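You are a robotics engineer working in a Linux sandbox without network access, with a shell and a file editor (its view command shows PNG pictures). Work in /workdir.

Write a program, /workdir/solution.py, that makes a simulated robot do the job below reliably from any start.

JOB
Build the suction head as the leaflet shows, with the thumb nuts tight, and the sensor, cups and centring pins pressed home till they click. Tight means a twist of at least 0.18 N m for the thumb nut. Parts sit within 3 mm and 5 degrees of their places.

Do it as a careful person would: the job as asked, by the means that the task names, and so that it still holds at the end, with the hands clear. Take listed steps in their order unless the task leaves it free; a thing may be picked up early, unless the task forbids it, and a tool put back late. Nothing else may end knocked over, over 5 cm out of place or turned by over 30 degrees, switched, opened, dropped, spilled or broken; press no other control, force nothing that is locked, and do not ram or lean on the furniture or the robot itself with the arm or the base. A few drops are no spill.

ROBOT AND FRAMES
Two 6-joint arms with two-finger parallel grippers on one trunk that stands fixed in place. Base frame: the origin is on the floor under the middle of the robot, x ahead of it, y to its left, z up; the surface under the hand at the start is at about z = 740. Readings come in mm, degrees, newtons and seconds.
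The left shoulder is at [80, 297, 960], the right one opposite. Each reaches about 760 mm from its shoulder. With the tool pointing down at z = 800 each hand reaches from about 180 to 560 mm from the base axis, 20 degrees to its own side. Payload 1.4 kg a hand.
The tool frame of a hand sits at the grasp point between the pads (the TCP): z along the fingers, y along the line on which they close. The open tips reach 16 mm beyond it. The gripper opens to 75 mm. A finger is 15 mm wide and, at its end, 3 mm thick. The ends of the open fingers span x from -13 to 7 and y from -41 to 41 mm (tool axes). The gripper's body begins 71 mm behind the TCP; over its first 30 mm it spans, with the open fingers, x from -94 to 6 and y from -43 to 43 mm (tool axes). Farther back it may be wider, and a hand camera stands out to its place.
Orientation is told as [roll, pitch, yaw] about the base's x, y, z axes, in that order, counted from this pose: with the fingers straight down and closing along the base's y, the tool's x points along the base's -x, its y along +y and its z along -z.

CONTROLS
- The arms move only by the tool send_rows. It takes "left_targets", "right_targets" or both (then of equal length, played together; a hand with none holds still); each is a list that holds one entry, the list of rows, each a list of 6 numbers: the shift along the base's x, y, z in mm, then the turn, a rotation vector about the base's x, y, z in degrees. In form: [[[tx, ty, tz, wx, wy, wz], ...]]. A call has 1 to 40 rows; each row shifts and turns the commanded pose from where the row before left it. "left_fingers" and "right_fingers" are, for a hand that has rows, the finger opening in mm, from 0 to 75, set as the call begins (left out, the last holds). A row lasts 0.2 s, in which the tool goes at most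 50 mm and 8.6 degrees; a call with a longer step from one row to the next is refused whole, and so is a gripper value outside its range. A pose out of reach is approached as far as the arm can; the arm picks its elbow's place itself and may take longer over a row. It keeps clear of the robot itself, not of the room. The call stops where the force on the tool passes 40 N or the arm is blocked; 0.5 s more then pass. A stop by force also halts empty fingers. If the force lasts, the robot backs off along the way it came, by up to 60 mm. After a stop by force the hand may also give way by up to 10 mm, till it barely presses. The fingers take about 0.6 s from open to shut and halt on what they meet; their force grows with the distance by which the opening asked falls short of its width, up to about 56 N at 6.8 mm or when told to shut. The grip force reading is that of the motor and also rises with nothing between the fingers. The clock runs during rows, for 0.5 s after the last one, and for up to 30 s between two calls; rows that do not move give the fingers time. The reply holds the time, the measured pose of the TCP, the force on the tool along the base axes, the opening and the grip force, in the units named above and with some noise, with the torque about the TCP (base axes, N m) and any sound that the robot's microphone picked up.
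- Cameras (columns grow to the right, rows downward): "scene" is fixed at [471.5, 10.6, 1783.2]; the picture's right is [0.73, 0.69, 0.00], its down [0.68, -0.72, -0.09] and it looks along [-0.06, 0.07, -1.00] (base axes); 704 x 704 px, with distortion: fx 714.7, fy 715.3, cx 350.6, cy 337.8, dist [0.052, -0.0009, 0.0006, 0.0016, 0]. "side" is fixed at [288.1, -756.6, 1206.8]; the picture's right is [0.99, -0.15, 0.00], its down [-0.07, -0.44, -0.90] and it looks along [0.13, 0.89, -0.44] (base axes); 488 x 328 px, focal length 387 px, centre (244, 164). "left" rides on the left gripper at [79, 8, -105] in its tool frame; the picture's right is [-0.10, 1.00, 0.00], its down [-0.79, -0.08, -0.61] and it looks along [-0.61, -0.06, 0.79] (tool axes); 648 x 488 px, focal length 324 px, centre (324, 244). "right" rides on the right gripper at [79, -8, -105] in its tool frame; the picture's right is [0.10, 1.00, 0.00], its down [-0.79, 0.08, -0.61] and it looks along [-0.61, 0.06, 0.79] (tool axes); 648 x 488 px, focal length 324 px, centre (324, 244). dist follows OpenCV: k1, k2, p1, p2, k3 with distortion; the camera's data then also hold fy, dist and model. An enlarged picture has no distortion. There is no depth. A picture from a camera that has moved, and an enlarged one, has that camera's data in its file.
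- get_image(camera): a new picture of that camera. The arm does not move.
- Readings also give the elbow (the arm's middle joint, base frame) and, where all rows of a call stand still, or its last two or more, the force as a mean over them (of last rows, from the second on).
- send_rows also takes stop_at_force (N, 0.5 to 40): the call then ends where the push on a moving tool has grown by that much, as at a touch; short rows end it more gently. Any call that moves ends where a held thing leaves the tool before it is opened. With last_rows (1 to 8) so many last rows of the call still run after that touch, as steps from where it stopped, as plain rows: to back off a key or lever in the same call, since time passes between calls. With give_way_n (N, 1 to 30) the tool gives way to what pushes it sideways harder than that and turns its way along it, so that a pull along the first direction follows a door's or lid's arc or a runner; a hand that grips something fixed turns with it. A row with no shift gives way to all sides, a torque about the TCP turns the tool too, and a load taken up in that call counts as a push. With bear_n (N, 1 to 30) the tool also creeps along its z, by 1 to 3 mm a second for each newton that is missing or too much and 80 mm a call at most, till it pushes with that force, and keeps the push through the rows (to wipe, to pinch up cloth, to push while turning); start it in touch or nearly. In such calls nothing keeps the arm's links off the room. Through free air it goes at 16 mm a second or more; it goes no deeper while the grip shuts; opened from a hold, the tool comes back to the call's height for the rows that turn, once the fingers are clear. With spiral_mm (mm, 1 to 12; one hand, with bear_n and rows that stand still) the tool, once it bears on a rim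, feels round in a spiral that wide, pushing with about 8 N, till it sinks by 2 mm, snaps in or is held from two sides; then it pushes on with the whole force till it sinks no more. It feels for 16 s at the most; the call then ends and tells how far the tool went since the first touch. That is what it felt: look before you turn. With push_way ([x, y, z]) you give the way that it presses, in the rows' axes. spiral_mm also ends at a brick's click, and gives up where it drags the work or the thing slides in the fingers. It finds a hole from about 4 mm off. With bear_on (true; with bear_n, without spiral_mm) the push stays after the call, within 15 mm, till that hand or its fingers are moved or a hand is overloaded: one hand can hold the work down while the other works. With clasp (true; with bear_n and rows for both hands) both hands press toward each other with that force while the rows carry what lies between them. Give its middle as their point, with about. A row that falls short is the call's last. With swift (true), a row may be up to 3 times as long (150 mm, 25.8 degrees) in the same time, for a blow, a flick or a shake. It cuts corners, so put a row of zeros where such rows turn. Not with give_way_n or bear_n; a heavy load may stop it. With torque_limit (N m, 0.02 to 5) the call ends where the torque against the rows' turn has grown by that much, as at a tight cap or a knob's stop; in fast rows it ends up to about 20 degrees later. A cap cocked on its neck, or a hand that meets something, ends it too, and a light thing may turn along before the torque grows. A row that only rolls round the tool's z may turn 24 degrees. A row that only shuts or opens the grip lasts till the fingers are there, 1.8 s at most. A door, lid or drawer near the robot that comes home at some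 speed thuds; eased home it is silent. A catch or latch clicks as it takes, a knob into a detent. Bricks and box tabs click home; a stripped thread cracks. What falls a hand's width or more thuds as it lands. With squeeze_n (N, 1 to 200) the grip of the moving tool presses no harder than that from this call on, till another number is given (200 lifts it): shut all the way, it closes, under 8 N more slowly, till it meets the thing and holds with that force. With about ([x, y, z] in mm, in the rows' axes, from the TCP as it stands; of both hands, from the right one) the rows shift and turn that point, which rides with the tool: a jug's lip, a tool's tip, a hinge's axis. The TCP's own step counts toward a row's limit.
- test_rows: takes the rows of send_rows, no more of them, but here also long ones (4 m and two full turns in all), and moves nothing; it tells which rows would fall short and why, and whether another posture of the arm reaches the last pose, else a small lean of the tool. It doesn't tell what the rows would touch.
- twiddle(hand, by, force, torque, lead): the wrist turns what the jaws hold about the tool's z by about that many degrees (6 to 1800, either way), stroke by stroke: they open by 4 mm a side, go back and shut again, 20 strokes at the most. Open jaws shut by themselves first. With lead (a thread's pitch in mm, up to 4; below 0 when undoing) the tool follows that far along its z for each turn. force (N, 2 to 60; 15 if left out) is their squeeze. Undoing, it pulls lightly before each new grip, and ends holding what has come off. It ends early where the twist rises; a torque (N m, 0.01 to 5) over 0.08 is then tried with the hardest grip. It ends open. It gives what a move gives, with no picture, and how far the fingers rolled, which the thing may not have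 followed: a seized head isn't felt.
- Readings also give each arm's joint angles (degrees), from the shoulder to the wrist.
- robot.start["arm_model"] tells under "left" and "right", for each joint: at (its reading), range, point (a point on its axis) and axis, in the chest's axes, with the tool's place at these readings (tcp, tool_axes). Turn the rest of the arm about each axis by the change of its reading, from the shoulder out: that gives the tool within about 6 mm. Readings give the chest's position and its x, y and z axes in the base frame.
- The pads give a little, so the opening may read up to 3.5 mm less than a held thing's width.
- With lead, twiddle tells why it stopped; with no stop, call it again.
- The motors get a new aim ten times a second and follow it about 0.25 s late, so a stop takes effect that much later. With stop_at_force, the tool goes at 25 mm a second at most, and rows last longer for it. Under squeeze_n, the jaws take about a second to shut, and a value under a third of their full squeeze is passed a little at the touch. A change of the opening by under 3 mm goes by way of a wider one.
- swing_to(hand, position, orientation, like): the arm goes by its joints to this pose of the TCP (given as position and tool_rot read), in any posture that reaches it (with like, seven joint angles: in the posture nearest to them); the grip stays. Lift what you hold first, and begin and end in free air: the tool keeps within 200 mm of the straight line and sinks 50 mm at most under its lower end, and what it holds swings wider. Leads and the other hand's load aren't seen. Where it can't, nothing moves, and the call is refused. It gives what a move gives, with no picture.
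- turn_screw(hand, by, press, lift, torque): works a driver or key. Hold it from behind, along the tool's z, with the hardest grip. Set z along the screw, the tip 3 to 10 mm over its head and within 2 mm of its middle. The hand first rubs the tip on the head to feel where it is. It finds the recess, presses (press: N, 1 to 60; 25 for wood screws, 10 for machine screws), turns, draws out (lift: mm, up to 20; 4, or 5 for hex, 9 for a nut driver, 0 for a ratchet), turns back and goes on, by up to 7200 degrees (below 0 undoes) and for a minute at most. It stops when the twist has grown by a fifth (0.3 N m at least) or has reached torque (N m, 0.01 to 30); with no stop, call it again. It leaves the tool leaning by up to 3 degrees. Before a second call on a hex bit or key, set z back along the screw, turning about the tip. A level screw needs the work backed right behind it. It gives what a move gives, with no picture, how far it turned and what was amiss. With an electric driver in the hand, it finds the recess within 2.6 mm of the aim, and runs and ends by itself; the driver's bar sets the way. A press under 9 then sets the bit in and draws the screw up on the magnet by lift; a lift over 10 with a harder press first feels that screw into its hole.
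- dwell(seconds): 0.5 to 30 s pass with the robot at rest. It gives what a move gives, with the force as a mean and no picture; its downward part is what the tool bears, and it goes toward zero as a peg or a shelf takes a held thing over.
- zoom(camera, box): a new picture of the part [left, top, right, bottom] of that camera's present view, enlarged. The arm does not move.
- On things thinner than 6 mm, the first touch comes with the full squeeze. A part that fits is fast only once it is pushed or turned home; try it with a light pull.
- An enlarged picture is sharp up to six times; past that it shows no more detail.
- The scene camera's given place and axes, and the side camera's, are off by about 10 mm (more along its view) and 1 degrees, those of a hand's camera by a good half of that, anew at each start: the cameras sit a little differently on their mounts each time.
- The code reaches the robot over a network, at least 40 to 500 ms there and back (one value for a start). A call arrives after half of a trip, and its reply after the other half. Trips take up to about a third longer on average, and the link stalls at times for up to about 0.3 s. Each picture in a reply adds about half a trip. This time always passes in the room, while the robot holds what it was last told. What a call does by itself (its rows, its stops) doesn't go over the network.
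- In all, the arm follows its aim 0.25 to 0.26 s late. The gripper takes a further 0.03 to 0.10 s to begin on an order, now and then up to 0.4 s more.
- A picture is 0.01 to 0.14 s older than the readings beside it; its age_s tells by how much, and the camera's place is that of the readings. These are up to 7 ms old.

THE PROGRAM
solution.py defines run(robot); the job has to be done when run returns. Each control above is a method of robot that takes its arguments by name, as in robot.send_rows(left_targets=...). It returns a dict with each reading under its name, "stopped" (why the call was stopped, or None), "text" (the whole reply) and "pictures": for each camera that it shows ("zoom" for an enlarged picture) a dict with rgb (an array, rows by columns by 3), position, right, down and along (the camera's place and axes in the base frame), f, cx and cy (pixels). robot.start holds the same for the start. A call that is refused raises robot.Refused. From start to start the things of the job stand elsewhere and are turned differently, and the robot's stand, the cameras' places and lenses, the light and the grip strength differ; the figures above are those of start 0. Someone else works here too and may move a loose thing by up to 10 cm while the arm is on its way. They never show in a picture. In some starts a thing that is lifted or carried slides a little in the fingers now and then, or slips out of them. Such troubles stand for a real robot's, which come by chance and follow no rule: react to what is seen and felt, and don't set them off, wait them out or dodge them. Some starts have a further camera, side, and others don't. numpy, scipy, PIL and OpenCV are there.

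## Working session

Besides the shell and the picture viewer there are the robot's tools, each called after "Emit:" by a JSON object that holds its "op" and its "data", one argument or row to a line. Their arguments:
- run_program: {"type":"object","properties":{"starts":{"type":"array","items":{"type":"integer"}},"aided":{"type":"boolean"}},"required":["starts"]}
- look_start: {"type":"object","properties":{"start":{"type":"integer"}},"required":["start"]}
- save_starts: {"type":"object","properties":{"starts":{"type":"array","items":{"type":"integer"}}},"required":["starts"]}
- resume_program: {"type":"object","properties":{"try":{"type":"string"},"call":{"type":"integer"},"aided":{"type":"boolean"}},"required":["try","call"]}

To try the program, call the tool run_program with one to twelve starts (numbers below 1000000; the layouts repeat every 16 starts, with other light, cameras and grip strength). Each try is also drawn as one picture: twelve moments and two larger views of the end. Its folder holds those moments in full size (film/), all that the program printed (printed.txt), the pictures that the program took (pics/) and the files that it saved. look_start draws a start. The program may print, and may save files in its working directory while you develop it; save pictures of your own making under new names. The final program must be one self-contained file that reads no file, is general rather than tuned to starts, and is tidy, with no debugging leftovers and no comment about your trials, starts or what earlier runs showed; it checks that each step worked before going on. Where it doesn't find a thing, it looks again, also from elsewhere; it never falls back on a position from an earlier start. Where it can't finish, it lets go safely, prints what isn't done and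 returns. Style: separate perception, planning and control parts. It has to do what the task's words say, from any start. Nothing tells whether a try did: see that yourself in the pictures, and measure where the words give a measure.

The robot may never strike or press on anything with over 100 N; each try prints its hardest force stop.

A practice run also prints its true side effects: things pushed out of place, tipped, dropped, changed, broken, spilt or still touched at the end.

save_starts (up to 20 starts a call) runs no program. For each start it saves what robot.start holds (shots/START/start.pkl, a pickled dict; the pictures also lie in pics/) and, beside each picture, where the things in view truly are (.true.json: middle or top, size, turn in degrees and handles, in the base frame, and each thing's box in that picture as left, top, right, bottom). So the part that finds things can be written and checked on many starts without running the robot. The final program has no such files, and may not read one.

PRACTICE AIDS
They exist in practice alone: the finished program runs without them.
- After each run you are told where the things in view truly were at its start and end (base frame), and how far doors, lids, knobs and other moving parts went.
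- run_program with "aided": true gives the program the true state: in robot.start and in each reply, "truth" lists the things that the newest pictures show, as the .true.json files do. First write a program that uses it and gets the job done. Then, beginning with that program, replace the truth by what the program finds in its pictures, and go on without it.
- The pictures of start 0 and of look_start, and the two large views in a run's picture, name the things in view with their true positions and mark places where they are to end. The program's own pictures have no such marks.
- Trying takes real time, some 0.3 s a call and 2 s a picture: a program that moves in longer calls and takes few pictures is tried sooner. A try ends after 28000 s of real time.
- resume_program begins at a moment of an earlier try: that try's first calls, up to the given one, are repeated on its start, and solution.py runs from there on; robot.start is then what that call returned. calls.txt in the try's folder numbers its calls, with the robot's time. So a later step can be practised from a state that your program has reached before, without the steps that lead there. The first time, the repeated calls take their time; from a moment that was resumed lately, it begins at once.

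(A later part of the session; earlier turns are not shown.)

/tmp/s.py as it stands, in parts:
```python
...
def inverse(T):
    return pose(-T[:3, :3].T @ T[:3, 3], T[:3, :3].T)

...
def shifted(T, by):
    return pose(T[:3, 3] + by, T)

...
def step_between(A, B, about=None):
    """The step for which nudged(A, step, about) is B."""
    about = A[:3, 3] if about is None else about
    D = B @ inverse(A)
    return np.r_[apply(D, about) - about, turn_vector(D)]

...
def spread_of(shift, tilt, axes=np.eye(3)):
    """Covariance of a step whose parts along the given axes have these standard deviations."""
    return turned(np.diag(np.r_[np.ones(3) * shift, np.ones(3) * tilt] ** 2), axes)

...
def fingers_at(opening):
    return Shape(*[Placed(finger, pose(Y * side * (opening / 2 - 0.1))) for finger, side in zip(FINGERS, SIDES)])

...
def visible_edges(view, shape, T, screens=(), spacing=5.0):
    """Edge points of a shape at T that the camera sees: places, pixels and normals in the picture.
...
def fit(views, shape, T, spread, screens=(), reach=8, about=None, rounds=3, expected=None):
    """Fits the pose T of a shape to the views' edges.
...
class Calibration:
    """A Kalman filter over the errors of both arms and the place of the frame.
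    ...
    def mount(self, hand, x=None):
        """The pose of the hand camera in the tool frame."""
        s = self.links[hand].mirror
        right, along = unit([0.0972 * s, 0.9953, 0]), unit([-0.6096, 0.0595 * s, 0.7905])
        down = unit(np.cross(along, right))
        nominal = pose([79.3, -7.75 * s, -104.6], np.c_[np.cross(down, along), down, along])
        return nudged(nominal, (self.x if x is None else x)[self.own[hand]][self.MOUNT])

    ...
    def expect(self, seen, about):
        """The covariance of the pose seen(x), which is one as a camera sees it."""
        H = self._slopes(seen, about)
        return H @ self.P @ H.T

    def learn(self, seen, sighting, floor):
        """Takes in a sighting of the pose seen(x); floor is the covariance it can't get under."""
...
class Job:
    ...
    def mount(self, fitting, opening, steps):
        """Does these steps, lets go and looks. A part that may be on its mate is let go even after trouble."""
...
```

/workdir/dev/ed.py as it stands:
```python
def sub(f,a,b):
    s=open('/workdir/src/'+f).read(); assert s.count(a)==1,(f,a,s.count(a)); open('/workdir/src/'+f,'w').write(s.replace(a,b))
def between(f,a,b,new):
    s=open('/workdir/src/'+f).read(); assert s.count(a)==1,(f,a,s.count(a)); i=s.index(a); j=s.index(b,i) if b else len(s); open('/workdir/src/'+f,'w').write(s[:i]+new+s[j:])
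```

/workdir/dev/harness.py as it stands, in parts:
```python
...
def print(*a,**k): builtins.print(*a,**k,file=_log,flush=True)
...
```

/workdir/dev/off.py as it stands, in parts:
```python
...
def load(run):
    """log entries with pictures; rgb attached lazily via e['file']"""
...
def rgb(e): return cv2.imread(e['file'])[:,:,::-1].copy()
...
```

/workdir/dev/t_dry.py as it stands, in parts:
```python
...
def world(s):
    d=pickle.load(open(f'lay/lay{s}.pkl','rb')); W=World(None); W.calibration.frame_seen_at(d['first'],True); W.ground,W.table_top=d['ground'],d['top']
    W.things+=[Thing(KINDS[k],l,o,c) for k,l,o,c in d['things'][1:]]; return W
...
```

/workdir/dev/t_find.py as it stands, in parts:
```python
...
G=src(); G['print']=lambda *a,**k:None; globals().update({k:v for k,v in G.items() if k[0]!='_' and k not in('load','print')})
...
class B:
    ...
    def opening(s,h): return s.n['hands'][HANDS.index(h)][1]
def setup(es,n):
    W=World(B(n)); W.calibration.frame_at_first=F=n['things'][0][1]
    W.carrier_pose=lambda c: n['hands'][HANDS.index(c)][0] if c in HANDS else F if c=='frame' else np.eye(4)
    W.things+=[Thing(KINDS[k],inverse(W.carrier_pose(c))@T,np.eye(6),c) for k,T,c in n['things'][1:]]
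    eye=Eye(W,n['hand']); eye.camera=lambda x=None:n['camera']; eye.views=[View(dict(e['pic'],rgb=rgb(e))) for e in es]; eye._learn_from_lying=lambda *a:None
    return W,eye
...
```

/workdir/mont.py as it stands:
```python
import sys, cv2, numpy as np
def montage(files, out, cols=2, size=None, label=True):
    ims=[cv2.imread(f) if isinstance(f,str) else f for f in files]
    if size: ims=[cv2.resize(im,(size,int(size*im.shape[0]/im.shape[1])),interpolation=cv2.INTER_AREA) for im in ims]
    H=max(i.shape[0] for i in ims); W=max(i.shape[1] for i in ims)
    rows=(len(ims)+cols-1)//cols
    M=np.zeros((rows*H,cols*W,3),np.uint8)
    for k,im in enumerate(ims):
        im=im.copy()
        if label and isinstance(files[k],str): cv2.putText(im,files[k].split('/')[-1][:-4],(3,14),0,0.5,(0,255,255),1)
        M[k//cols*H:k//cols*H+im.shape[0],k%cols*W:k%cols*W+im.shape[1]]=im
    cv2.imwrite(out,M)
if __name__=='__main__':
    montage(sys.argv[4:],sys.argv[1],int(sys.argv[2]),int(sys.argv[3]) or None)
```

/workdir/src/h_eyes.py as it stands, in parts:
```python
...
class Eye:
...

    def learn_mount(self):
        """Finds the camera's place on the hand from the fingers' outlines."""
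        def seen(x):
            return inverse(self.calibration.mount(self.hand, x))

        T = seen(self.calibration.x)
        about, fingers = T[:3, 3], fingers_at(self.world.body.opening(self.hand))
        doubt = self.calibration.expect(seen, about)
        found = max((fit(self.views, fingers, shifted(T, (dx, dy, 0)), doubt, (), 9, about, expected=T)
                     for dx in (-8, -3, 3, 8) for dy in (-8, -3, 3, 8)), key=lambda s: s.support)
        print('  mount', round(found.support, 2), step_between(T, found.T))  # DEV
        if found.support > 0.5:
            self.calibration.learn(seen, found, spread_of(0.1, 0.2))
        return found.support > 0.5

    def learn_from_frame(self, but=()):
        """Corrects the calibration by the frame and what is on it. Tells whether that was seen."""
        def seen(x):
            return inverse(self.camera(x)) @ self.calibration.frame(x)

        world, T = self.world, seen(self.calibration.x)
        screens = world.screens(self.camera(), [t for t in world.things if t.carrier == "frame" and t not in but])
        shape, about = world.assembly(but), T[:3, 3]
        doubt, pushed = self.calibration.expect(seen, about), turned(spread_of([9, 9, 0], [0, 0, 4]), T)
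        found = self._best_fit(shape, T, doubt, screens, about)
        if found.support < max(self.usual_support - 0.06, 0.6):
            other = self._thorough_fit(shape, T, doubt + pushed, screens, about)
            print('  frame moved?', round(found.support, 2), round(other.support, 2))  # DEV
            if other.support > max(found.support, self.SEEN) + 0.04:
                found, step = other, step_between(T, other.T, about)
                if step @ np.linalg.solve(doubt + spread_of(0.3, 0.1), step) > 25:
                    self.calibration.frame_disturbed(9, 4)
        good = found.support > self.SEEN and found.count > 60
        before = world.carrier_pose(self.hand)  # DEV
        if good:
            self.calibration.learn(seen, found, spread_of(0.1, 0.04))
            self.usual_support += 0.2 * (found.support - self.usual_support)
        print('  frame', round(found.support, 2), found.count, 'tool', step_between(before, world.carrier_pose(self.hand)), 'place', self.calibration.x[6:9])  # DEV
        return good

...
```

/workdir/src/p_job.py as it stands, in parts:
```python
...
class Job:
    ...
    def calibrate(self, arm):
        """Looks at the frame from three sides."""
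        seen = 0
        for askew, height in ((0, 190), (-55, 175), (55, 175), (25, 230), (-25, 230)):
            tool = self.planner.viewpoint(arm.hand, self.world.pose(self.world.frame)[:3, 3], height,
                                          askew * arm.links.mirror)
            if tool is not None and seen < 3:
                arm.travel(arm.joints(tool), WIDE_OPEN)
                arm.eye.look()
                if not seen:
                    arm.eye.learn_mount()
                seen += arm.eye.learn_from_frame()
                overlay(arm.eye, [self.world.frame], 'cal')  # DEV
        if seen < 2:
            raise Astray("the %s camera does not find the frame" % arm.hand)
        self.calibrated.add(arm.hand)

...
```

```bash
cd /workdir && cat src/d_fit.py; cat dev/t_find.py | head -50; ls runs/023_start119/pics | head -30 | tr '\n' ' '
```

```text
# ======================================================================================
# Perception: pictures, and fitting shapes to their edges
# ======================================================================================

def traits(rgb):
    """The three numbers by which a tint is told."""
    r, g, b = np.moveaxis(rgb, -1, 0)
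    return np.stack([np.log((r + 8) / (g + 8)), np.log((b + 8) / (g + 8)), (r + g + b) / 3], -1)


class View:
    """One picture with its lens. Things in it are told in the camera's own frame."""

    def __init__(self, picture):
        self.rgb = np.ascontiguousarray(picture["rgb"])
        self.f = float(picture["f"])
        self.centre = np.array([picture["cx"], picture["cy"]], float) - 0.5
        self.size = np.array(self.rgb.shape[1::-1])
        axes = np.c_[picture["right"], picture["down"], picture["along"]]
        self.told = pose(picture["position"], Rotation.from_matrix(axes).as_matrix())
        self.tone = cv2.GaussianBlur(self.rgb.astype(np.float32), (0, 0), 0.8)
        self._slopes = {}

    def lens(self):
        return np.array([[self.f, 0, self.centre[0]], [0, self.f, self.centre[1]], [0, 0, 1]])

    def project(self, points):
        points = np.asarray(points, float)
        return self.f * points[..., :2] / np.maximum(points[..., 2:], 1e-3) + self.centre

    def ray(self, pixel):
        return np.r_[(np.asarray(pixel, float) - self.centre) / self.f, 1]

    def holds(self, pixels, border=3):
        return ((pixels >= border) & (pixels <= self.size - 1 - border)).all(-1)

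    def sample(self, image, pixels):
        pixels = np.asarray(pixels, np.float32)
        grid = pixels.reshape(len(pixels), -1, 2)
        values = cv2.remap(image, grid, None, cv2.INTER_LINEAR, borderMode=cv2.BORDER_REPLICATE)
        return values.reshape(pixels.shape[:-1] + image.shape[2:])

    def mark_bonus(self, kind, T):
        """A bonus if a thing at T shows its orange cap or its dark bore where it should, else a penalty."""
        if kind.capped:
            ends = np.outer(np.r_[3:12:2, kind.height - np.r_[3:12:2]], Z)
            seen, usual = (traits(rgb) @ (1, -1, 0)
                           for rgb in (self.sample(self.tone, self.project(apply(T, ends))), self.tone[::16, ::16]))
            foot, top = (seen > np.median(usual) + 0.28).reshape(2, -1).mean(1)
            return 0.4 * float(top - foot + max(top, foot) - 1)
        facing = -unit(T[:3, 3]) @ T[:3, 2]
        if kind.bore and abs(facing) > 0.6:
            ring, end = turns_about(2, np.arange(0, 360, 30)) @ X * kind.bore, (facing > 0) * kind.height * Z
            inside, around = (np.median(self.sample(self.tone, self.project(apply(T, size * ring + end))))
                              for size in (0.5, 1.5))
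            return float(np.interp((inside + 3) / (around + 3), (0.6, 0.9), (0.1, -0.25)))
        return 0.0

    def slopes(self, stride):
        """How clear an edge lies near each stride-th pixel, for eight directions of its normal."""
        if stride not in self._slopes:
            xx, xy, yy = np.zeros((3,) + self.rgb.shape[:2], np.float32)
            for channel in range(3):
                soft = cv2.GaussianBlur(16 * np.sqrt(self.tone[..., channel] + 6), (0, 0), 0.8)
                gx, gy = (cv2.Sobel(soft, cv2.CV_32F, k, 1 - k, scale=1 / 8) for k in (1, 0))
                xx, xy, yy = xx + gx * gx, xy + gx * gy, yy + gy * gy
            power = xx + yy + 1e-6
            clear, maps = 255 * power / (power + 16), []
            kernel = np.ones((2 * (stride // 2) + 3,) * 2, np.uint8)
            for k in range(8):
                c, s = math.cos(k * math.pi / 8), math.sin(k * math.pi / 8)
                share = (c * c * xx + 2 * c * s * xy + s * s * yy) / power
                along = (clear * cv2.pow(share, 6)).astype(np.uint8)
                maps.append(cv2.blur(cv2.dilate(along, kernel), (stride | 3,) * 2)[::stride, ::stride])
            self._slopes[stride] = np.array(maps)
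        return self._slopes[stride]


def visible_edges(view, shape, T, screens=(), spacing=5.0):
    """Edge points of a shape at T that the camera sees: places, pixels and normals in the picture.

    screens are the placed shapes that may stand in front of it.
    """
    eye = inverse(T)[:3, 3]
    step = spacing * max(np.linalg.norm(eye - shape.middle), 60) / view.f
    local, tangents = shape.edges(eye, step)
    points = apply(T, local)
    keep = (points[:, 2] > 25) & view.holds(view.project(points))
    local, tangents, points = local[keep], tangents[keep], points[keep]
    keep = ~shape.hides(eye, local)
    for screen in screens:
        if keep.any():
            keep[keep] = ~screen.hides(np.zeros(3), points[keep], 0.8)
    points, tangents = points[keep], tangents[keep] @ T[:3, :3].T
    pixels = view.project(points)
    along = view.project(points + 0.01 * tangents) - pixels
    along /= np.linalg.norm(along, axis=1, keepdims=True) + 1e-12
    return points, pixels, np.c_[-along[:, 1], along[:, 0]]


def edge_candidates(view, pixels, normals, reach, count=4):
    """The clearest edges across each pixel: their offsets along the normal and their weights."""
    offsets = np.arange(-reach - 2, reach + 3)
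    line = pixels[:, None] + offsets[:, None] * normals[:, None]
    along = np.c_[normals[:, 1], -normals[:, 0]][:, None]
    tones = sum(view.sample(view.tone, line + k * along) for k in (-1.5, 0, 1.5)) / 3
    slope = np.linalg.norm(tones[:, 2:] - tones[:, :-2], axis=2) / 2
    left, mid, right = slope[:, :-2], slope[:, 1:-1], slope[:, 2:]
    peaks = np.where((mid >= left) & (mid > right), mid, 0)
    best = np.argsort(-peaks, axis=1)[:, :count]
    left, mid, right, peak = (np.take_along_axis(a, best, 1) for a in (left, mid, right, peaks))
    where = best - reach + np.clip((left - right) / (2 * (left - 2 * mid + right) - 1e-9), -0.5, 0.5)
    peak *= 8 / np.sqrt(np.take_along_axis(tones[:, 2:-2].mean(2), best, 1) + 6)
    return where, peak ** 2 / (peak ** 2 + 3.5 ** 2) * (peak > 1.2)


class Sighting:
    """What a fit found: the pose, how well the edges bear it out and how much they tell.

    information is the inverse covariance of a step about the point `about`. support is the share
    of the count of edge points that were found. evidence also grows with the length of those
    edges, and so tells between poses that show more or fewer of them.
    """

    def __init__(self, T, about, information, support=0.0, count=0, evidence=0.0):
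        self.T, self.about, self.information = T, about, information
        self.support, self.count, self.evidence = support, count, evidence


def fit(views, shape, T, spread, screens=(), reach=8, about=None, rounds=3, expected=None):
    """Fits the pose T of a shape to the views' edges.

    All views are from one camera at one place. spread is the covariance of the likely step from
    the expected pose (T if none), about the point `about`; reach is how many pixels off the edges
    may be at T.
    """
    start, prior = T if expected is None else expected, np.linalg.inv(spread)
    if about is None:
        about = apply(start, shape.middle)
    anchor = apply(inverse(start), about)
    finest = max(view.f for view in views)
    for stage in range(rounds):
        now = reach * (3.0 / reach) ** (stage / max(rounds - 1, 1)) if reach > 3 else 3
        rows = []
        for view in views:
            span = max(3, int(now * view.f / finest + 0.5))
            points, pixels, normals = visible_edges(view, shape, T, screens)
            if len(points):
                where, weight = edge_candidates(view, pixels, normals, span)
                where += ((pixels - view.centre) * normals).sum(1)[:, None]
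                rows.append((apply(inverse(T), points), normals, where, weight,
                             np.full(len(points), view.f), np.full(len(points), span)))
        if not rows:
            return Sighting(T, about, np.zeros((6, 6)))
        local, normals, where, weight, f, span = (np.concatenate(a) for a in zip(*rows))
        for width in (0.55, 0.45, 0.36, 0.3, 0.25):
            p, centre = apply(T, local), apply(T, anchor)
            flat = (p[:, :2] * normals).sum(1) / p[:, 2]
            miss = where - (f * flat)[:, None]
            sigma = np.maximum(span * width, 0.9)[:, None]
            likely = weight * np.exp(-0.5 * (miss / sigma) ** 2)
            total = likely.sum(1)
            trust = total / (total + 0.15)
            miss = (likely * miss).sum(1) / (total + 1e-9)
            slope = np.c_[normals, -flat] * (f / p[:, 2])[:, None]
            J = np.c_[slope, np.cross(p - centre, slope) * math.pi / 180]
            weighted = J * (trust / (2.0 * sigma[:, 0]) ** 2)[:, None]
            information = weighted.T @ J
            step = np.linalg.solve(information + prior,
                                   weighted.T @ miss - prior @ step_between(start, T, about))
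            T = nudged(T, step, centre)
    cells = np.c_[p[:, :2] * (f / p[:, 2] / 5)[:, None], np.abs(normals[:, 0]) > 0.7, f].round()
    _, which, crowd = np.unique(cells, axis=0, return_inverse=True, return_counts=True)
    girth = 2 * math.pi * shape.radius * sum(view.f for view in views) / p[:, 2].mean() / 5
    return Sighting(T, apply(T, anchor), information, float(likely.max(1).mean()), len(local),
                    float(((likely.max(1) - 0.35) / crowd[which.ravel()]).sum() / girth))


def slide(maps, layers, cells, reach):
    """The mean of the maps' layers under a pattern of cells, for every shift within reach."""
    shifts, (u, v) = np.arange(-reach, reach + 1), cells.round().astype(int).T
    _, height, width = maps.shape
    rows = ((v[:, None] + shifts).clip(0, height - 1) + layers[:, None] * height) * width
    columns = (u[:, None] + shifts).clip(0, width - 1)
    total = maps.ravel()[rows[:, :, None] + columns[:, None, :]].sum(0, dtype=np.uint16)
    return total / np.float32(255 * max(len(cells), 1))


class Pattern:
    """The picture of a shape as a pattern of edges, with probes just inside and outside it."""

    def __init__(self, view, shape, T, screens, spacing):
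        _, pixels, normals = visible_edges(view, shape, T, screens, spacing)
        every = len(pixels) // 120 + 1
        self.view, self.middle = view, view.project(apply(T, shape.middle))
        self.offsets, self.normals = pixels[::every] - self.middle, normals[::every]
        self.ways = np.arctan2(self.normals[:, 1], self.normals[:, 0]) * 8 / math.pi
        self.shape, self.T, self.probes = shape, T, None

    def edge_match(self, roll, stride, reach):
        cells = (self.middle + self.offsets @ turn(roll * Z)[:2, :2].T) / stride
        return slide(self.view.slopes(stride), np.round(self.ways + roll / 22.5).astype(int) % 8, cells, reach)

    def tint_match(self, tint, roll, stride, reach):
        """How well a map of a colour, with a cell for each stride, fills the outline and ends there."""
        if self.probes is None:
            view, back = self.view, inverse(self.T)
            probes = np.vstack([self.offsets + side * 2.5 * view.f / self.T[2, 3] * self.normals
                                for side in SIDES])
            far = np.c_[(probes + self.middle - view.centre) / view.f, np.ones(len(probes))] * 3000
            inside = self.shape.hides(back[:3, 3], apply(back, far))
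            self.probes = probes[inside][::2], probes[~inside]
        within, beyond = (slide(tint[None], np.zeros(len(probes), int),
                                (self.middle + probes @ turn(roll * Z)[:2, :2].T) / stride, reach)
                          for probes in self.probes)
        return 0.5 * within - 0.25 * beyond


def search(view, shape, guesses, screens, reach, stride, rolls=(0,), tint=None, each=1):
    """Slides and rolls the pictures of a shape at the guessed poses over a view, up to reach pixels.

    Gives the poses that match best, the best first.
    """
    peaks, steps = [], int(reach / stride + 0.5)
    for T in guesses:
        pattern = Pattern(view, shape, T, screens, 5.0 + stride)
        for roll in rolls if len(pattern.ways) > 7 else ():
            score = pattern.edge_match(roll, stride, steps)
            if tint is not None:
                score += pattern.tint_match(tint, roll, stride, steps)
            for _ in range(each):
                _, best, _, (u, v) = cv2.minMaxLoc(score)
                cv2.circle(score, (u, v), 3, -1, -1)
                peaks.append((best, T, roll, pattern.middle, stride * (np.array([u, v]) - steps)))
    for _, T, roll, middle, shift in sorted(peaks, key=lambda peak: -peak[0]):
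        ray = unit(view.ray(middle))
        yield pose(R=turn_between(ray, view.ray(middle + shift)) @ turn(ray * roll)) @ T


def any_attitude(kind, middle):
    """Poses of a round thing with its middle there which, rolled about the line of sight, are all
    that it can have; and those rolls."""
    step = min(math.degrees(6 / kind.shape.radius), 22.5)
    facing = turn_between(Z, -middle)
    attitudes = [facing @ turn(aspect * Y) for aspect in np.arange(10, 91 if kind.reversible else 171, 20)]
    return [pose(middle - R @ kind.shape.middle, R) for R in attitudes], np.arange(0, 360, step)
from off import *
import time,os
np.set_printoptions(suppress=True,linewidth=200,precision=1)
G=src(); G['print']=lambda *a,**k:None; globals().update({k:v for k,v in G.items() if k[0]!='_' and k not in('load','print')})
KINDS={k.name:k for k in (FRAME,SENSOR_TRAY,PIN_TRAY,SENSOR,BLOCK,SLEEVE,RAIL,NUT,CUP,PIN)}
def cases(run):
    L,P=load(run); return [(run,[P[i-1],e] if e['name']=='zoom' else [e],e['note']) for i,e in enumerate(P) if e.get('note',{}).get('tag')=='find']
class B:
    def __init__(s,n): s.n=n
    def opening(s,h): return s.n['hands'][HANDS.index(h)][1]
def setup(es,n):
    W=World(B(n)); W.calibration.frame_at_first=F=n['things'][0][1]
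    W.carrier_pose=lambda c: n['hands'][HANDS.index(c)][0] if c in HANDS else F if c=='frame' else np.eye(4)
    W.things+=[Thing(KINDS[k],inverse(W.carrier_pose(c))@T,np.eye(6),c) for k,T,c in n['things'][1:]]
    eye=Eye(W,n['hand']); eye.camera=lambda x=None:n['camera']; eye.views=[View(dict(e['pic'],rgb=rgb(e))) for e in es]; eye._learn_from_lying=lambda *a:None
    return W,eye
if __name__=='__main__':
  rng=np.random.default_rng(0); crops=[]; stat={}
  for run,es,n in [c for r in sys.argv[2:] for c in cases(r)[:(8 if r=='020_start86' else 99)]]:
    W,eye=setup(es,n); th=W.things[n['which']]; T0=th.local; k=th.kind; mid=apply(T0,k.shape.middle); R=turn(heading(T0[:3,0])*Z)
    th.local=pose(mid+rng.normal(size=3)*(4,4,0)-R@k.shape.middle,R); t=time.process_time(); ok=eye.find(th); t=time.process_time()-t
    d=np.linalg.norm(apply(th.local,k.shape.middle)-mid); a=angle(alike(k,th.local,T0)[:3,2],T0[:3,2])
    if ok: stat.setdefault(k.name,[]).append((*eye.last[:2],t,eye.last[0]-max(sorted(eye.last[2])[:-1],default=0)))
    if not ok or d>2.5 or a>6:
        print(run[-2:],es[-1]['n'],k.name,ok,round(d,1),round(a),'tilt',round(angle(th.local[:3,2],Z)),ok and np.round(eye.last[:2],2).tolist(),ok and np.array(eye.last[2]).tolist())
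        v=eye.views[-1]; im=v.rgb[:,:,::-1].copy()
        for u in visible_edges(v,k.shape,inverse(n['camera'])@th.local,(),7)[1].round().astype(int): im[u[1]:u[1]+2,u[0]:u[0]+2]=(0,255,255)
        im=cv2.resize(im,(390,294)); cv2.putText(im,'%s %d %s'%(run[-2:],es[-1]['n'],ok),(3,14),0,.5,(255,255,255)); crops.append(im)
  for k,v in stat.items(): v=np.array(v); print(k,len(v),'merit',np.percentile(v[:,0],[0,50]).round(2).tolist(),'support',np.percentile(v[:,1],[0,50]).round(2).tolist(),'margin %.2f'%v[:,3].min(),'cpu %.1f'%v[:,2].mean())
  if crops: montage(crops,sys.argv[1],4)
000_left.json 000_left.png 000_right.json 000_right.png 000_scene.json 000_scene.png 000_side.json 000_side.png 006_zoom.json 006_zoom.png 007_zoom.json 007_zoom.png 008_zoom.json 008_zoom.png 009_zoom.json 009_zoom.png 010_zoom.json 010_zoom.png 011_zoom.json 011_zoom.png 012_zoom.json 012_zoom.png 013_zoom.json 013_zoom.png 017_left.json 017_left.png 021_left.json 021_left.png 025_left.json 025_left.png 
```

```bash
cd /workdir && cat dev/off.py | head -50; cat > dev/t_mount.py <<'E'
from t_find import *
def cal_cases(run):
    L,P=load(run); return [(run,[e],e['note']) for e in P if e.get('note',{}).get('tag')=='cal']
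if __name__=='__main__':
  crops=[]
  for run in sys.argv[2:]:
    for _,es,n in cal_cases(run):
        W,eye=setup(es,n); 
        op=W.body.opening(n['hand']); fingers=fingers_at(op); C=Calibration()
        seen=lambda x: inverse(C.mount(n['hand'],x)); T=seen(C.x); about=T[:3,3]; doubt=C.expect(seen,about)
        t=time.process_time()
        fs=[fit(eye.views,fingers,shifted(T,(dx,dy,0)),doubt,(),9,about,expected=T) for dx in (-8,-3,3,8) for dy in (-8,-3,3,8)]
        f=max(fs,key=lambda s:s.support); t1=time.process_time()-t
        print(run[-3:],n['hand'],es[0]['n'],round(op,1),round(f.support,2),step_between(T,f.T),'hits',sum(s.support>0.8 for s in fs),'%.1f'%t1)
        im=eye.views[0].rgb[:,:,::-1].copy()
        for u in visible_edges(eye.views[0],fingers,f.T,(),5)[1].round().astype(int): im[u[1]:u[1]+2,u[0]:u[0]+2]=(0,255,255)
        crops.append(im[150:,80:570])
  montage(crops[:6],sys.argv[1],3)
E
cd dev && python3 t_mount.py /tmp/m.png 023_start119 023_start116
```

```text
"""offline helpers"""
import sys, glob, pickle, json, cv2, numpy as np
sys.path.insert(0,'/workdir'); sys.path.insert(0,'/workdir/dev')
from mont import montage
def load(run):
    """log entries with pictures; rgb attached lazily via e['file']"""
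    L=pickle.load(open(f'/workdir/runs/{run}/log.pkl','rb'))
    files=sorted(f for f in glob.glob(f'/workdir/runs/{run}/pics/*.png') if not f.split('/')[-1].startswith('000_')); files.sort(key=lambda f:int(f.split('/')[-1].split('_')[0]))
    P=[e for e in L if e['pics']]
    assert len(P)==len(files),(len(P),len(files))
    for e,f in zip(P,files):
        e['file']=f; e['cam']=e['kw']['camera']; e['pic']=list(e['pics'].values())[0]
    return L,P
def rgb(e): return cv2.imread(e['file'])[:,:,::-1].copy()
def src(*names):
    ns={}
    for f in sorted(glob.glob('/workdir/src/*.py')):
        if not names or any(f.split('/')[-1].startswith(n) for n in names): exec(compile(open(f).read(),f,'exec'),ns)
    return ns
def draw(G,view,things,T,screens=(),img=None,col=(0,255,255),s=1):
    if img is None: img=cv2.resize(view.rgb[:,:,::-1],None,fx=s,fy=s,interpolation=cv2.INTER_CUBIC).copy()
    for k,(shape,at) in enumerate(things):
        others=[(sh,T@a) for j,(sh,a) in enumerate(things) if j!=k]
        _,px,_=G['visible_edges'](view,shape,T@at,others+list(screens),4)
        for u,v in px: img[int(round((v+.5)*s-.5)),int(round((u+.5)*s-.5))]=col
    return img
119 left 15 75.0 0.57 [-2.8 -4.6 -5.4  0.1 -0.1 -0.1] hits 0 0.4
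119 left 18 75.0 0.57 [-4.3 -5.2 -0.5  0.2 -0.1 -0.2] hits 0 0.4
119 left 21 75.0 0.52 [-2.3 -4.3 -7.3  0.1  0.   0.1] hits 0 0.3
119 right 26 75.0 0.91 [-3.4  3.6  3.4 -0.3 -0.1 -0.2] hits 2 0.3
119 right 29 75.0 0.89 [-3.3  3.6  3.4 -0.3 -0.1 -0.2] hits 2 0.3
119 right 32 75.0 0.93 [-3.3  3.6  3.4 -0.3 -0.1 -0.2] hits 2 0.3
116 left 15 75.0 0.92 [4.1 3.9 5.6 0.1 0.1 0.2] hits 2 0.3
116 left 18 75.0 0.87 [4.1 3.9 5.7 0.  0.  0.2] hits 2 0.3
116 left 21 75.0 0.94 [4.1 3.8 5.8 0.1 0.1 0.2] hits 2 0.4
116 right 26 75.0 0.59 [-4.9  1.4 -5.4 -0.2  0.1  0.1] hits 0 0.3
116 right 29 75.0 0.89 [-5.2  2.3 -7.7 -0.4 -0.3 -0.1] hits 1 0.3
116 right 32 75.0 0.59 [-8.3  1.2  2.  -0.  -0.1  0.1] hits 0 0.3
```

View /tmp/m.png

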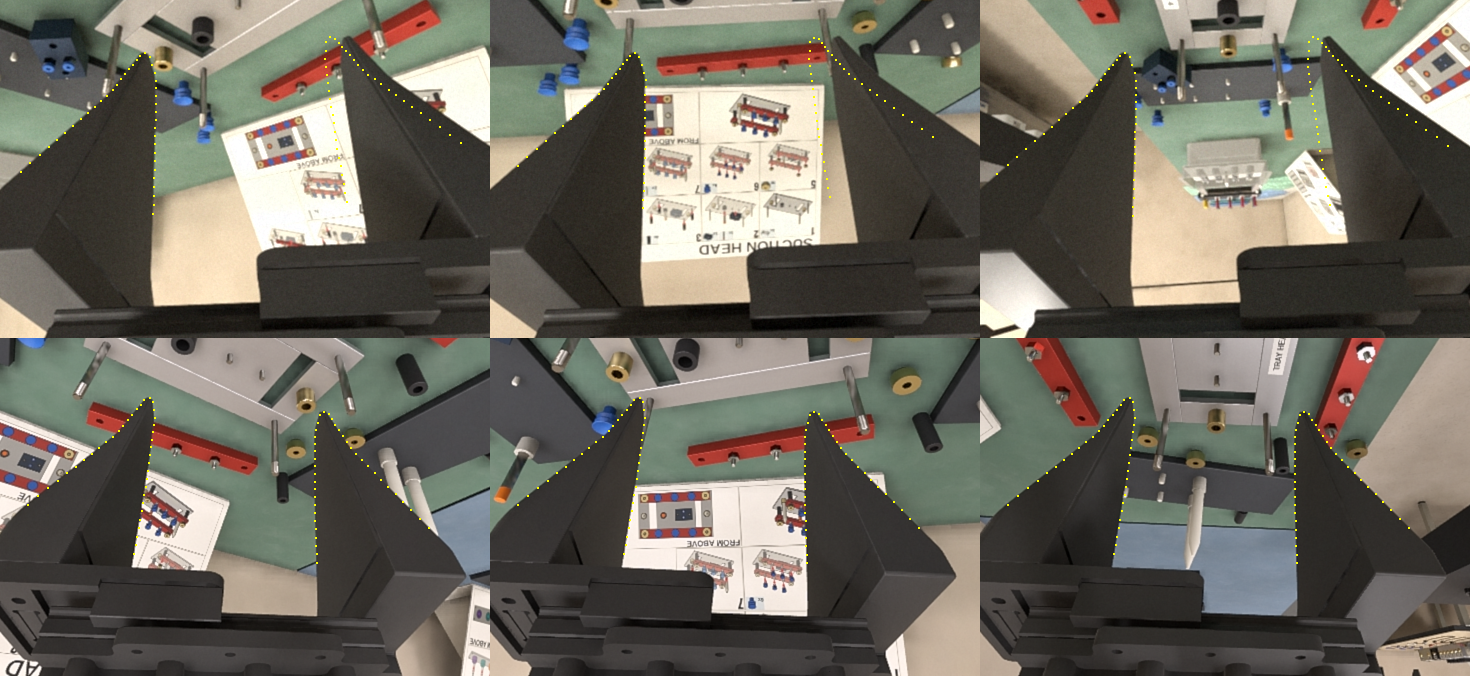

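```bash
cd /workdir/dev && cat ed.py | head -20; python3 - <<'E'
from ed import *
between('h_eyes.py','    def learn_mount(self):','    def learn_from_frame(','''    def learn_mount(self):
        """Finds the camera's place on the hand from the fingers' outlines. Tells whether both were matched."""
        def seen(x):
            return inverse(self.calibration.mount(self.hand, x))

        T = seen(self.calibration.x)
        about, fingers = T[:3, 3], fingers_at(self.world.body.opening(self.hand))
        doubt, shifts = self.calibration.expect(seen, about), np.mgrid[-15:16:5, -15:16:5, -18:19:9].reshape(3, -1).T
        found = max((fit(self.views, fingers, shifted(T, shift), doubt, (), 12, about, 4, T) for shift in shifts),
                    key=lambda sighting: sighting.support)
        print('  mount', round(found.support, 2), step_between(T, found.T))  # DEV
        if found.support > 0.72:
            self.calibration.learn(seen, found, spread_of(0.1, 0.2))
        return found.support > 0.72

''')
sub('p_job.py','''                if not seen:
                    arm.eye.learn_mount()
                seen += arm.eye.learn_from_frame()
''','''                mounted = mounted or arm.eye.learn_mount()
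                seen += mounted and arm.eye.learn_from_frame()
''')
sub('p_job.py','''        seen = 0
        for askew''','''        seen, mounted = 0, False
        for askew''')
E
grep -n "def learn_from_frame" ../src/h_eyes.py
cat > t_mount.py <<'E'
from t_find import *
import t_find
def cal_cases(run):
    L,P=load(run); return [(run,[e],e['note']) for e in P if e.get('note',{}).get('tag')=='cal']
for run in sys.argv[1:]:
    out=[]
    cs=cal_cases(run)
    for _,es,n in [cs[0],cs[3]]:
        W,eye=setup(es,n); got=[]
        G['print']=lambda *a,**k:got.append(a)
        t=time.process_time(); eye.learn_mount(); out.append('%s %.2f %s %.0fs'%(n['hand'][0],got[0][1],got[0][2][:3],time.process_time()-t))
    old=[l.split()[1]+' '+' '.join(l.replace('[',' ').split()[2:5]) for l in open('/workdir/runs/%s/log.txt'%run) if l.startswith('  mount')]
    print(run[-3:],*out,' old:',*old,flush=True)
E
(python3 t_mount.py $(ls ../runs | grep ^023) > /tmp/a.txt &  python3 t_mount.py $(ls ../runs | grep ^021) > /tmp/b.txt; wait); cat /tmp/a.txt /tmp/b.txt
```

```text
def sub(f,a,b):
    s=open('/workdir/src/'+f).read(); assert s.count(a)==1,(f,a,s.count(a)); open('/workdir/src/'+f,'w').write(s.replace(a,b))
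def between(f,a,b,new):
    s=open('/workdir/src/'+f).read(); assert s.count(a)==1,(f,a,s.count(a)); i=s.index(a); j=s.index(b,i) if b else len(s); open('/workdir/src/'+f,'w').write(s[:i]+new+s[j:])
88:    def learn_from_frame(self, but=()):
113 l 0.89 [-5.7  1.1  4.8] 7s r 0.89 [ 0.3 -0.5 -3.3] 6s  old: 0.89 -5.7 1.1 4.8 0.88 0.3 -0.5 -3.3
114 l 0.93 [-6.2  0.6 -0.7] 8s r 0.90 [-4.7  7.4  4.4] 6s  old: 0.93 -6.2 0.6 -0.7 0.9 -4.7 7.4 4.4
115 l 0.94 [-1.   1.4 -3.8] 5s r 0.93 [  1.6   2.9 -12.2] 8s  old: 0.94 -1. 1.4 -3.8 0.93 1.6 2.9 -12.2
116 l 0.93 [4.1 3.9 5.6] 9s r 0.91 [-5.2  2.3 -7.7] 10s  old: 0.92 4.1 3.9 5.6 0.59 -4.9 1.4 -5.4
117 l 0.93 [-6.3  4.1 -7. ] 7s r 0.94 [ 0.9 -0.7  5.4] 9s  old: 0.93 -6.3 4.1 -7. 0.93 0.9 -0.7 5.4
119 l 0.94 [  0.4  -2.8 -16.7] 8s r 0.91 [-3.4  3.6  3.4] 7s  old: 0.57 -2.8 -4.6 -5.4 0.91 -3.4 3.6 3.4
120 l 0.90 [-5.9  0.5 -5.6] 7s r 0.94 [ 2.8  6.4 -6. ] 5s  old: 0.9 -5.8 0.5 -5.5 0.94 2.8 6.4 -6.
121 l 0.93 [ 3.   2.7 -1.4] 6s r 0.95 [ 4.8 -6.3  4.8] 6s  old: 0.93 3. 2.7 -1.4 0.95 4.8 -6.3 4.8
123 l 0.94 [ 6.7 -4.6 -1.7] 7s r 0.94 [ 6.4 -0.  -1.2] 7s  old: 0.93 6.7 -4.6 -1.7 0.94 6.4 -0. -1.2
124 l 0.93 [ 0.1  2.8 -0.2] 8s r 0.92 [ -3.4   2.6 -11.7] 5s  old: 0.92 0.1 2.8 -0.2 0.92 -3.4 2.6 -11.7
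126 l 0.91 [ 2.4  3.  12.6] 6s r 0.93 [ 0.3 -2.3 -1.4] 8s  old: 0.91 2.4 3. 12.6 0.93 0.3 -2.3 -1.4
127 l 0.95 [ 0.6 -0.1  4.5] 7s r 0.92 [-8.7  1.4 -5.7] 7s  old: 0.95 0.6 -0.1 4.5 0.92 -8.7 1.4 -5.7
100 l 0.87 [1.6 0.8 0.6] 7s r 0.95 [ 0.4 -1.7  4.7] 6s  old: 0.86 1.6 0.8 0.7 0.85 0.4 -1.7 4.6
102 l 0.86 [-4.2  6.1 -4.7] 8s r 0.87 [-0.1  2.9 -3.6] 6s  old: 0.86 -4.2 6.1 -4.7 0.87 -0.1 2.9 -3.5
103 l 0.92 [ 3.6 -1.5 -7.9] 5s r 0.93 [ 2.5  2.2 -0.6] 8s  old: 0.91 3.6 -1.5 -8. 0.93 2.5 2.2 -0.6
104 l 0.89 [2. 5. 4.] 9s r 0.94 [-1.9  5.2 10. ] 10s  old: 0.89 2. 5. 4. 0.94 -1.9 5.2 10.
106 l 0.88 [ 9.5  1.2 -3. ] 7s r 0.94 [-5.5 -1.5 -9.6] 8s  old: 0.87 9.5 1.2 -3. 0.93 -5.5 -1.5 -9.6
107 l 0.93 [-4.9 -0.4  1.6] 7s r 0.93 [ 1.3 -0.3  4.5] 7s  old: 0.93 -4.9 -0.4 1.6 0.93 1.3 -0.3 4.5
108 l 0.91 [1.5 3.1 3.1] 7s r 0.92 [ 1.8 -2.4 -0.8] 7s  old: 0.91 1.5 3.1 3.1 0.91 1.8 -2.4 -0.8
109 l 0.94 [2.6 3.1 0.6] 6s r 0.95 [-0.4  1.2 -4.4] 6s  old: 0.94 2.6 3.1 0.6 0.95 -0.4 1.2 -4.4
110 l 0.93 [-1.5  4.7 10.7] 7s r 0.93 [-1.8  0.3 -1. ] 7s  old: 0.93 -1.5 4.7 10.7 0.93 -1.8 0.3 -1.
111 l 0.93 [-7.6  4.1  1.3] 8s r 0.92 [-1.7  6.8 11.9] 6s  old: 0.93 -7.6 4.1 1.3 0.92 -1.7 6.8 11.9
t96 l 0.89 [-0.3 -1.2  3. ] 6s r 0.89 [-1.3  4.7 -7.6] 7s  old: 0.89 -0.3 -1.2 3. 0.89 -1.3 4.7 -7.5
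t98 l 0.93 [-1.6  0.6 -6. ] 6s r 0.92 [0.  3.4 6.2] 6s  old: 0.91 -1.6 0.6 -6. 0.92 0. 3.4 6.2
```

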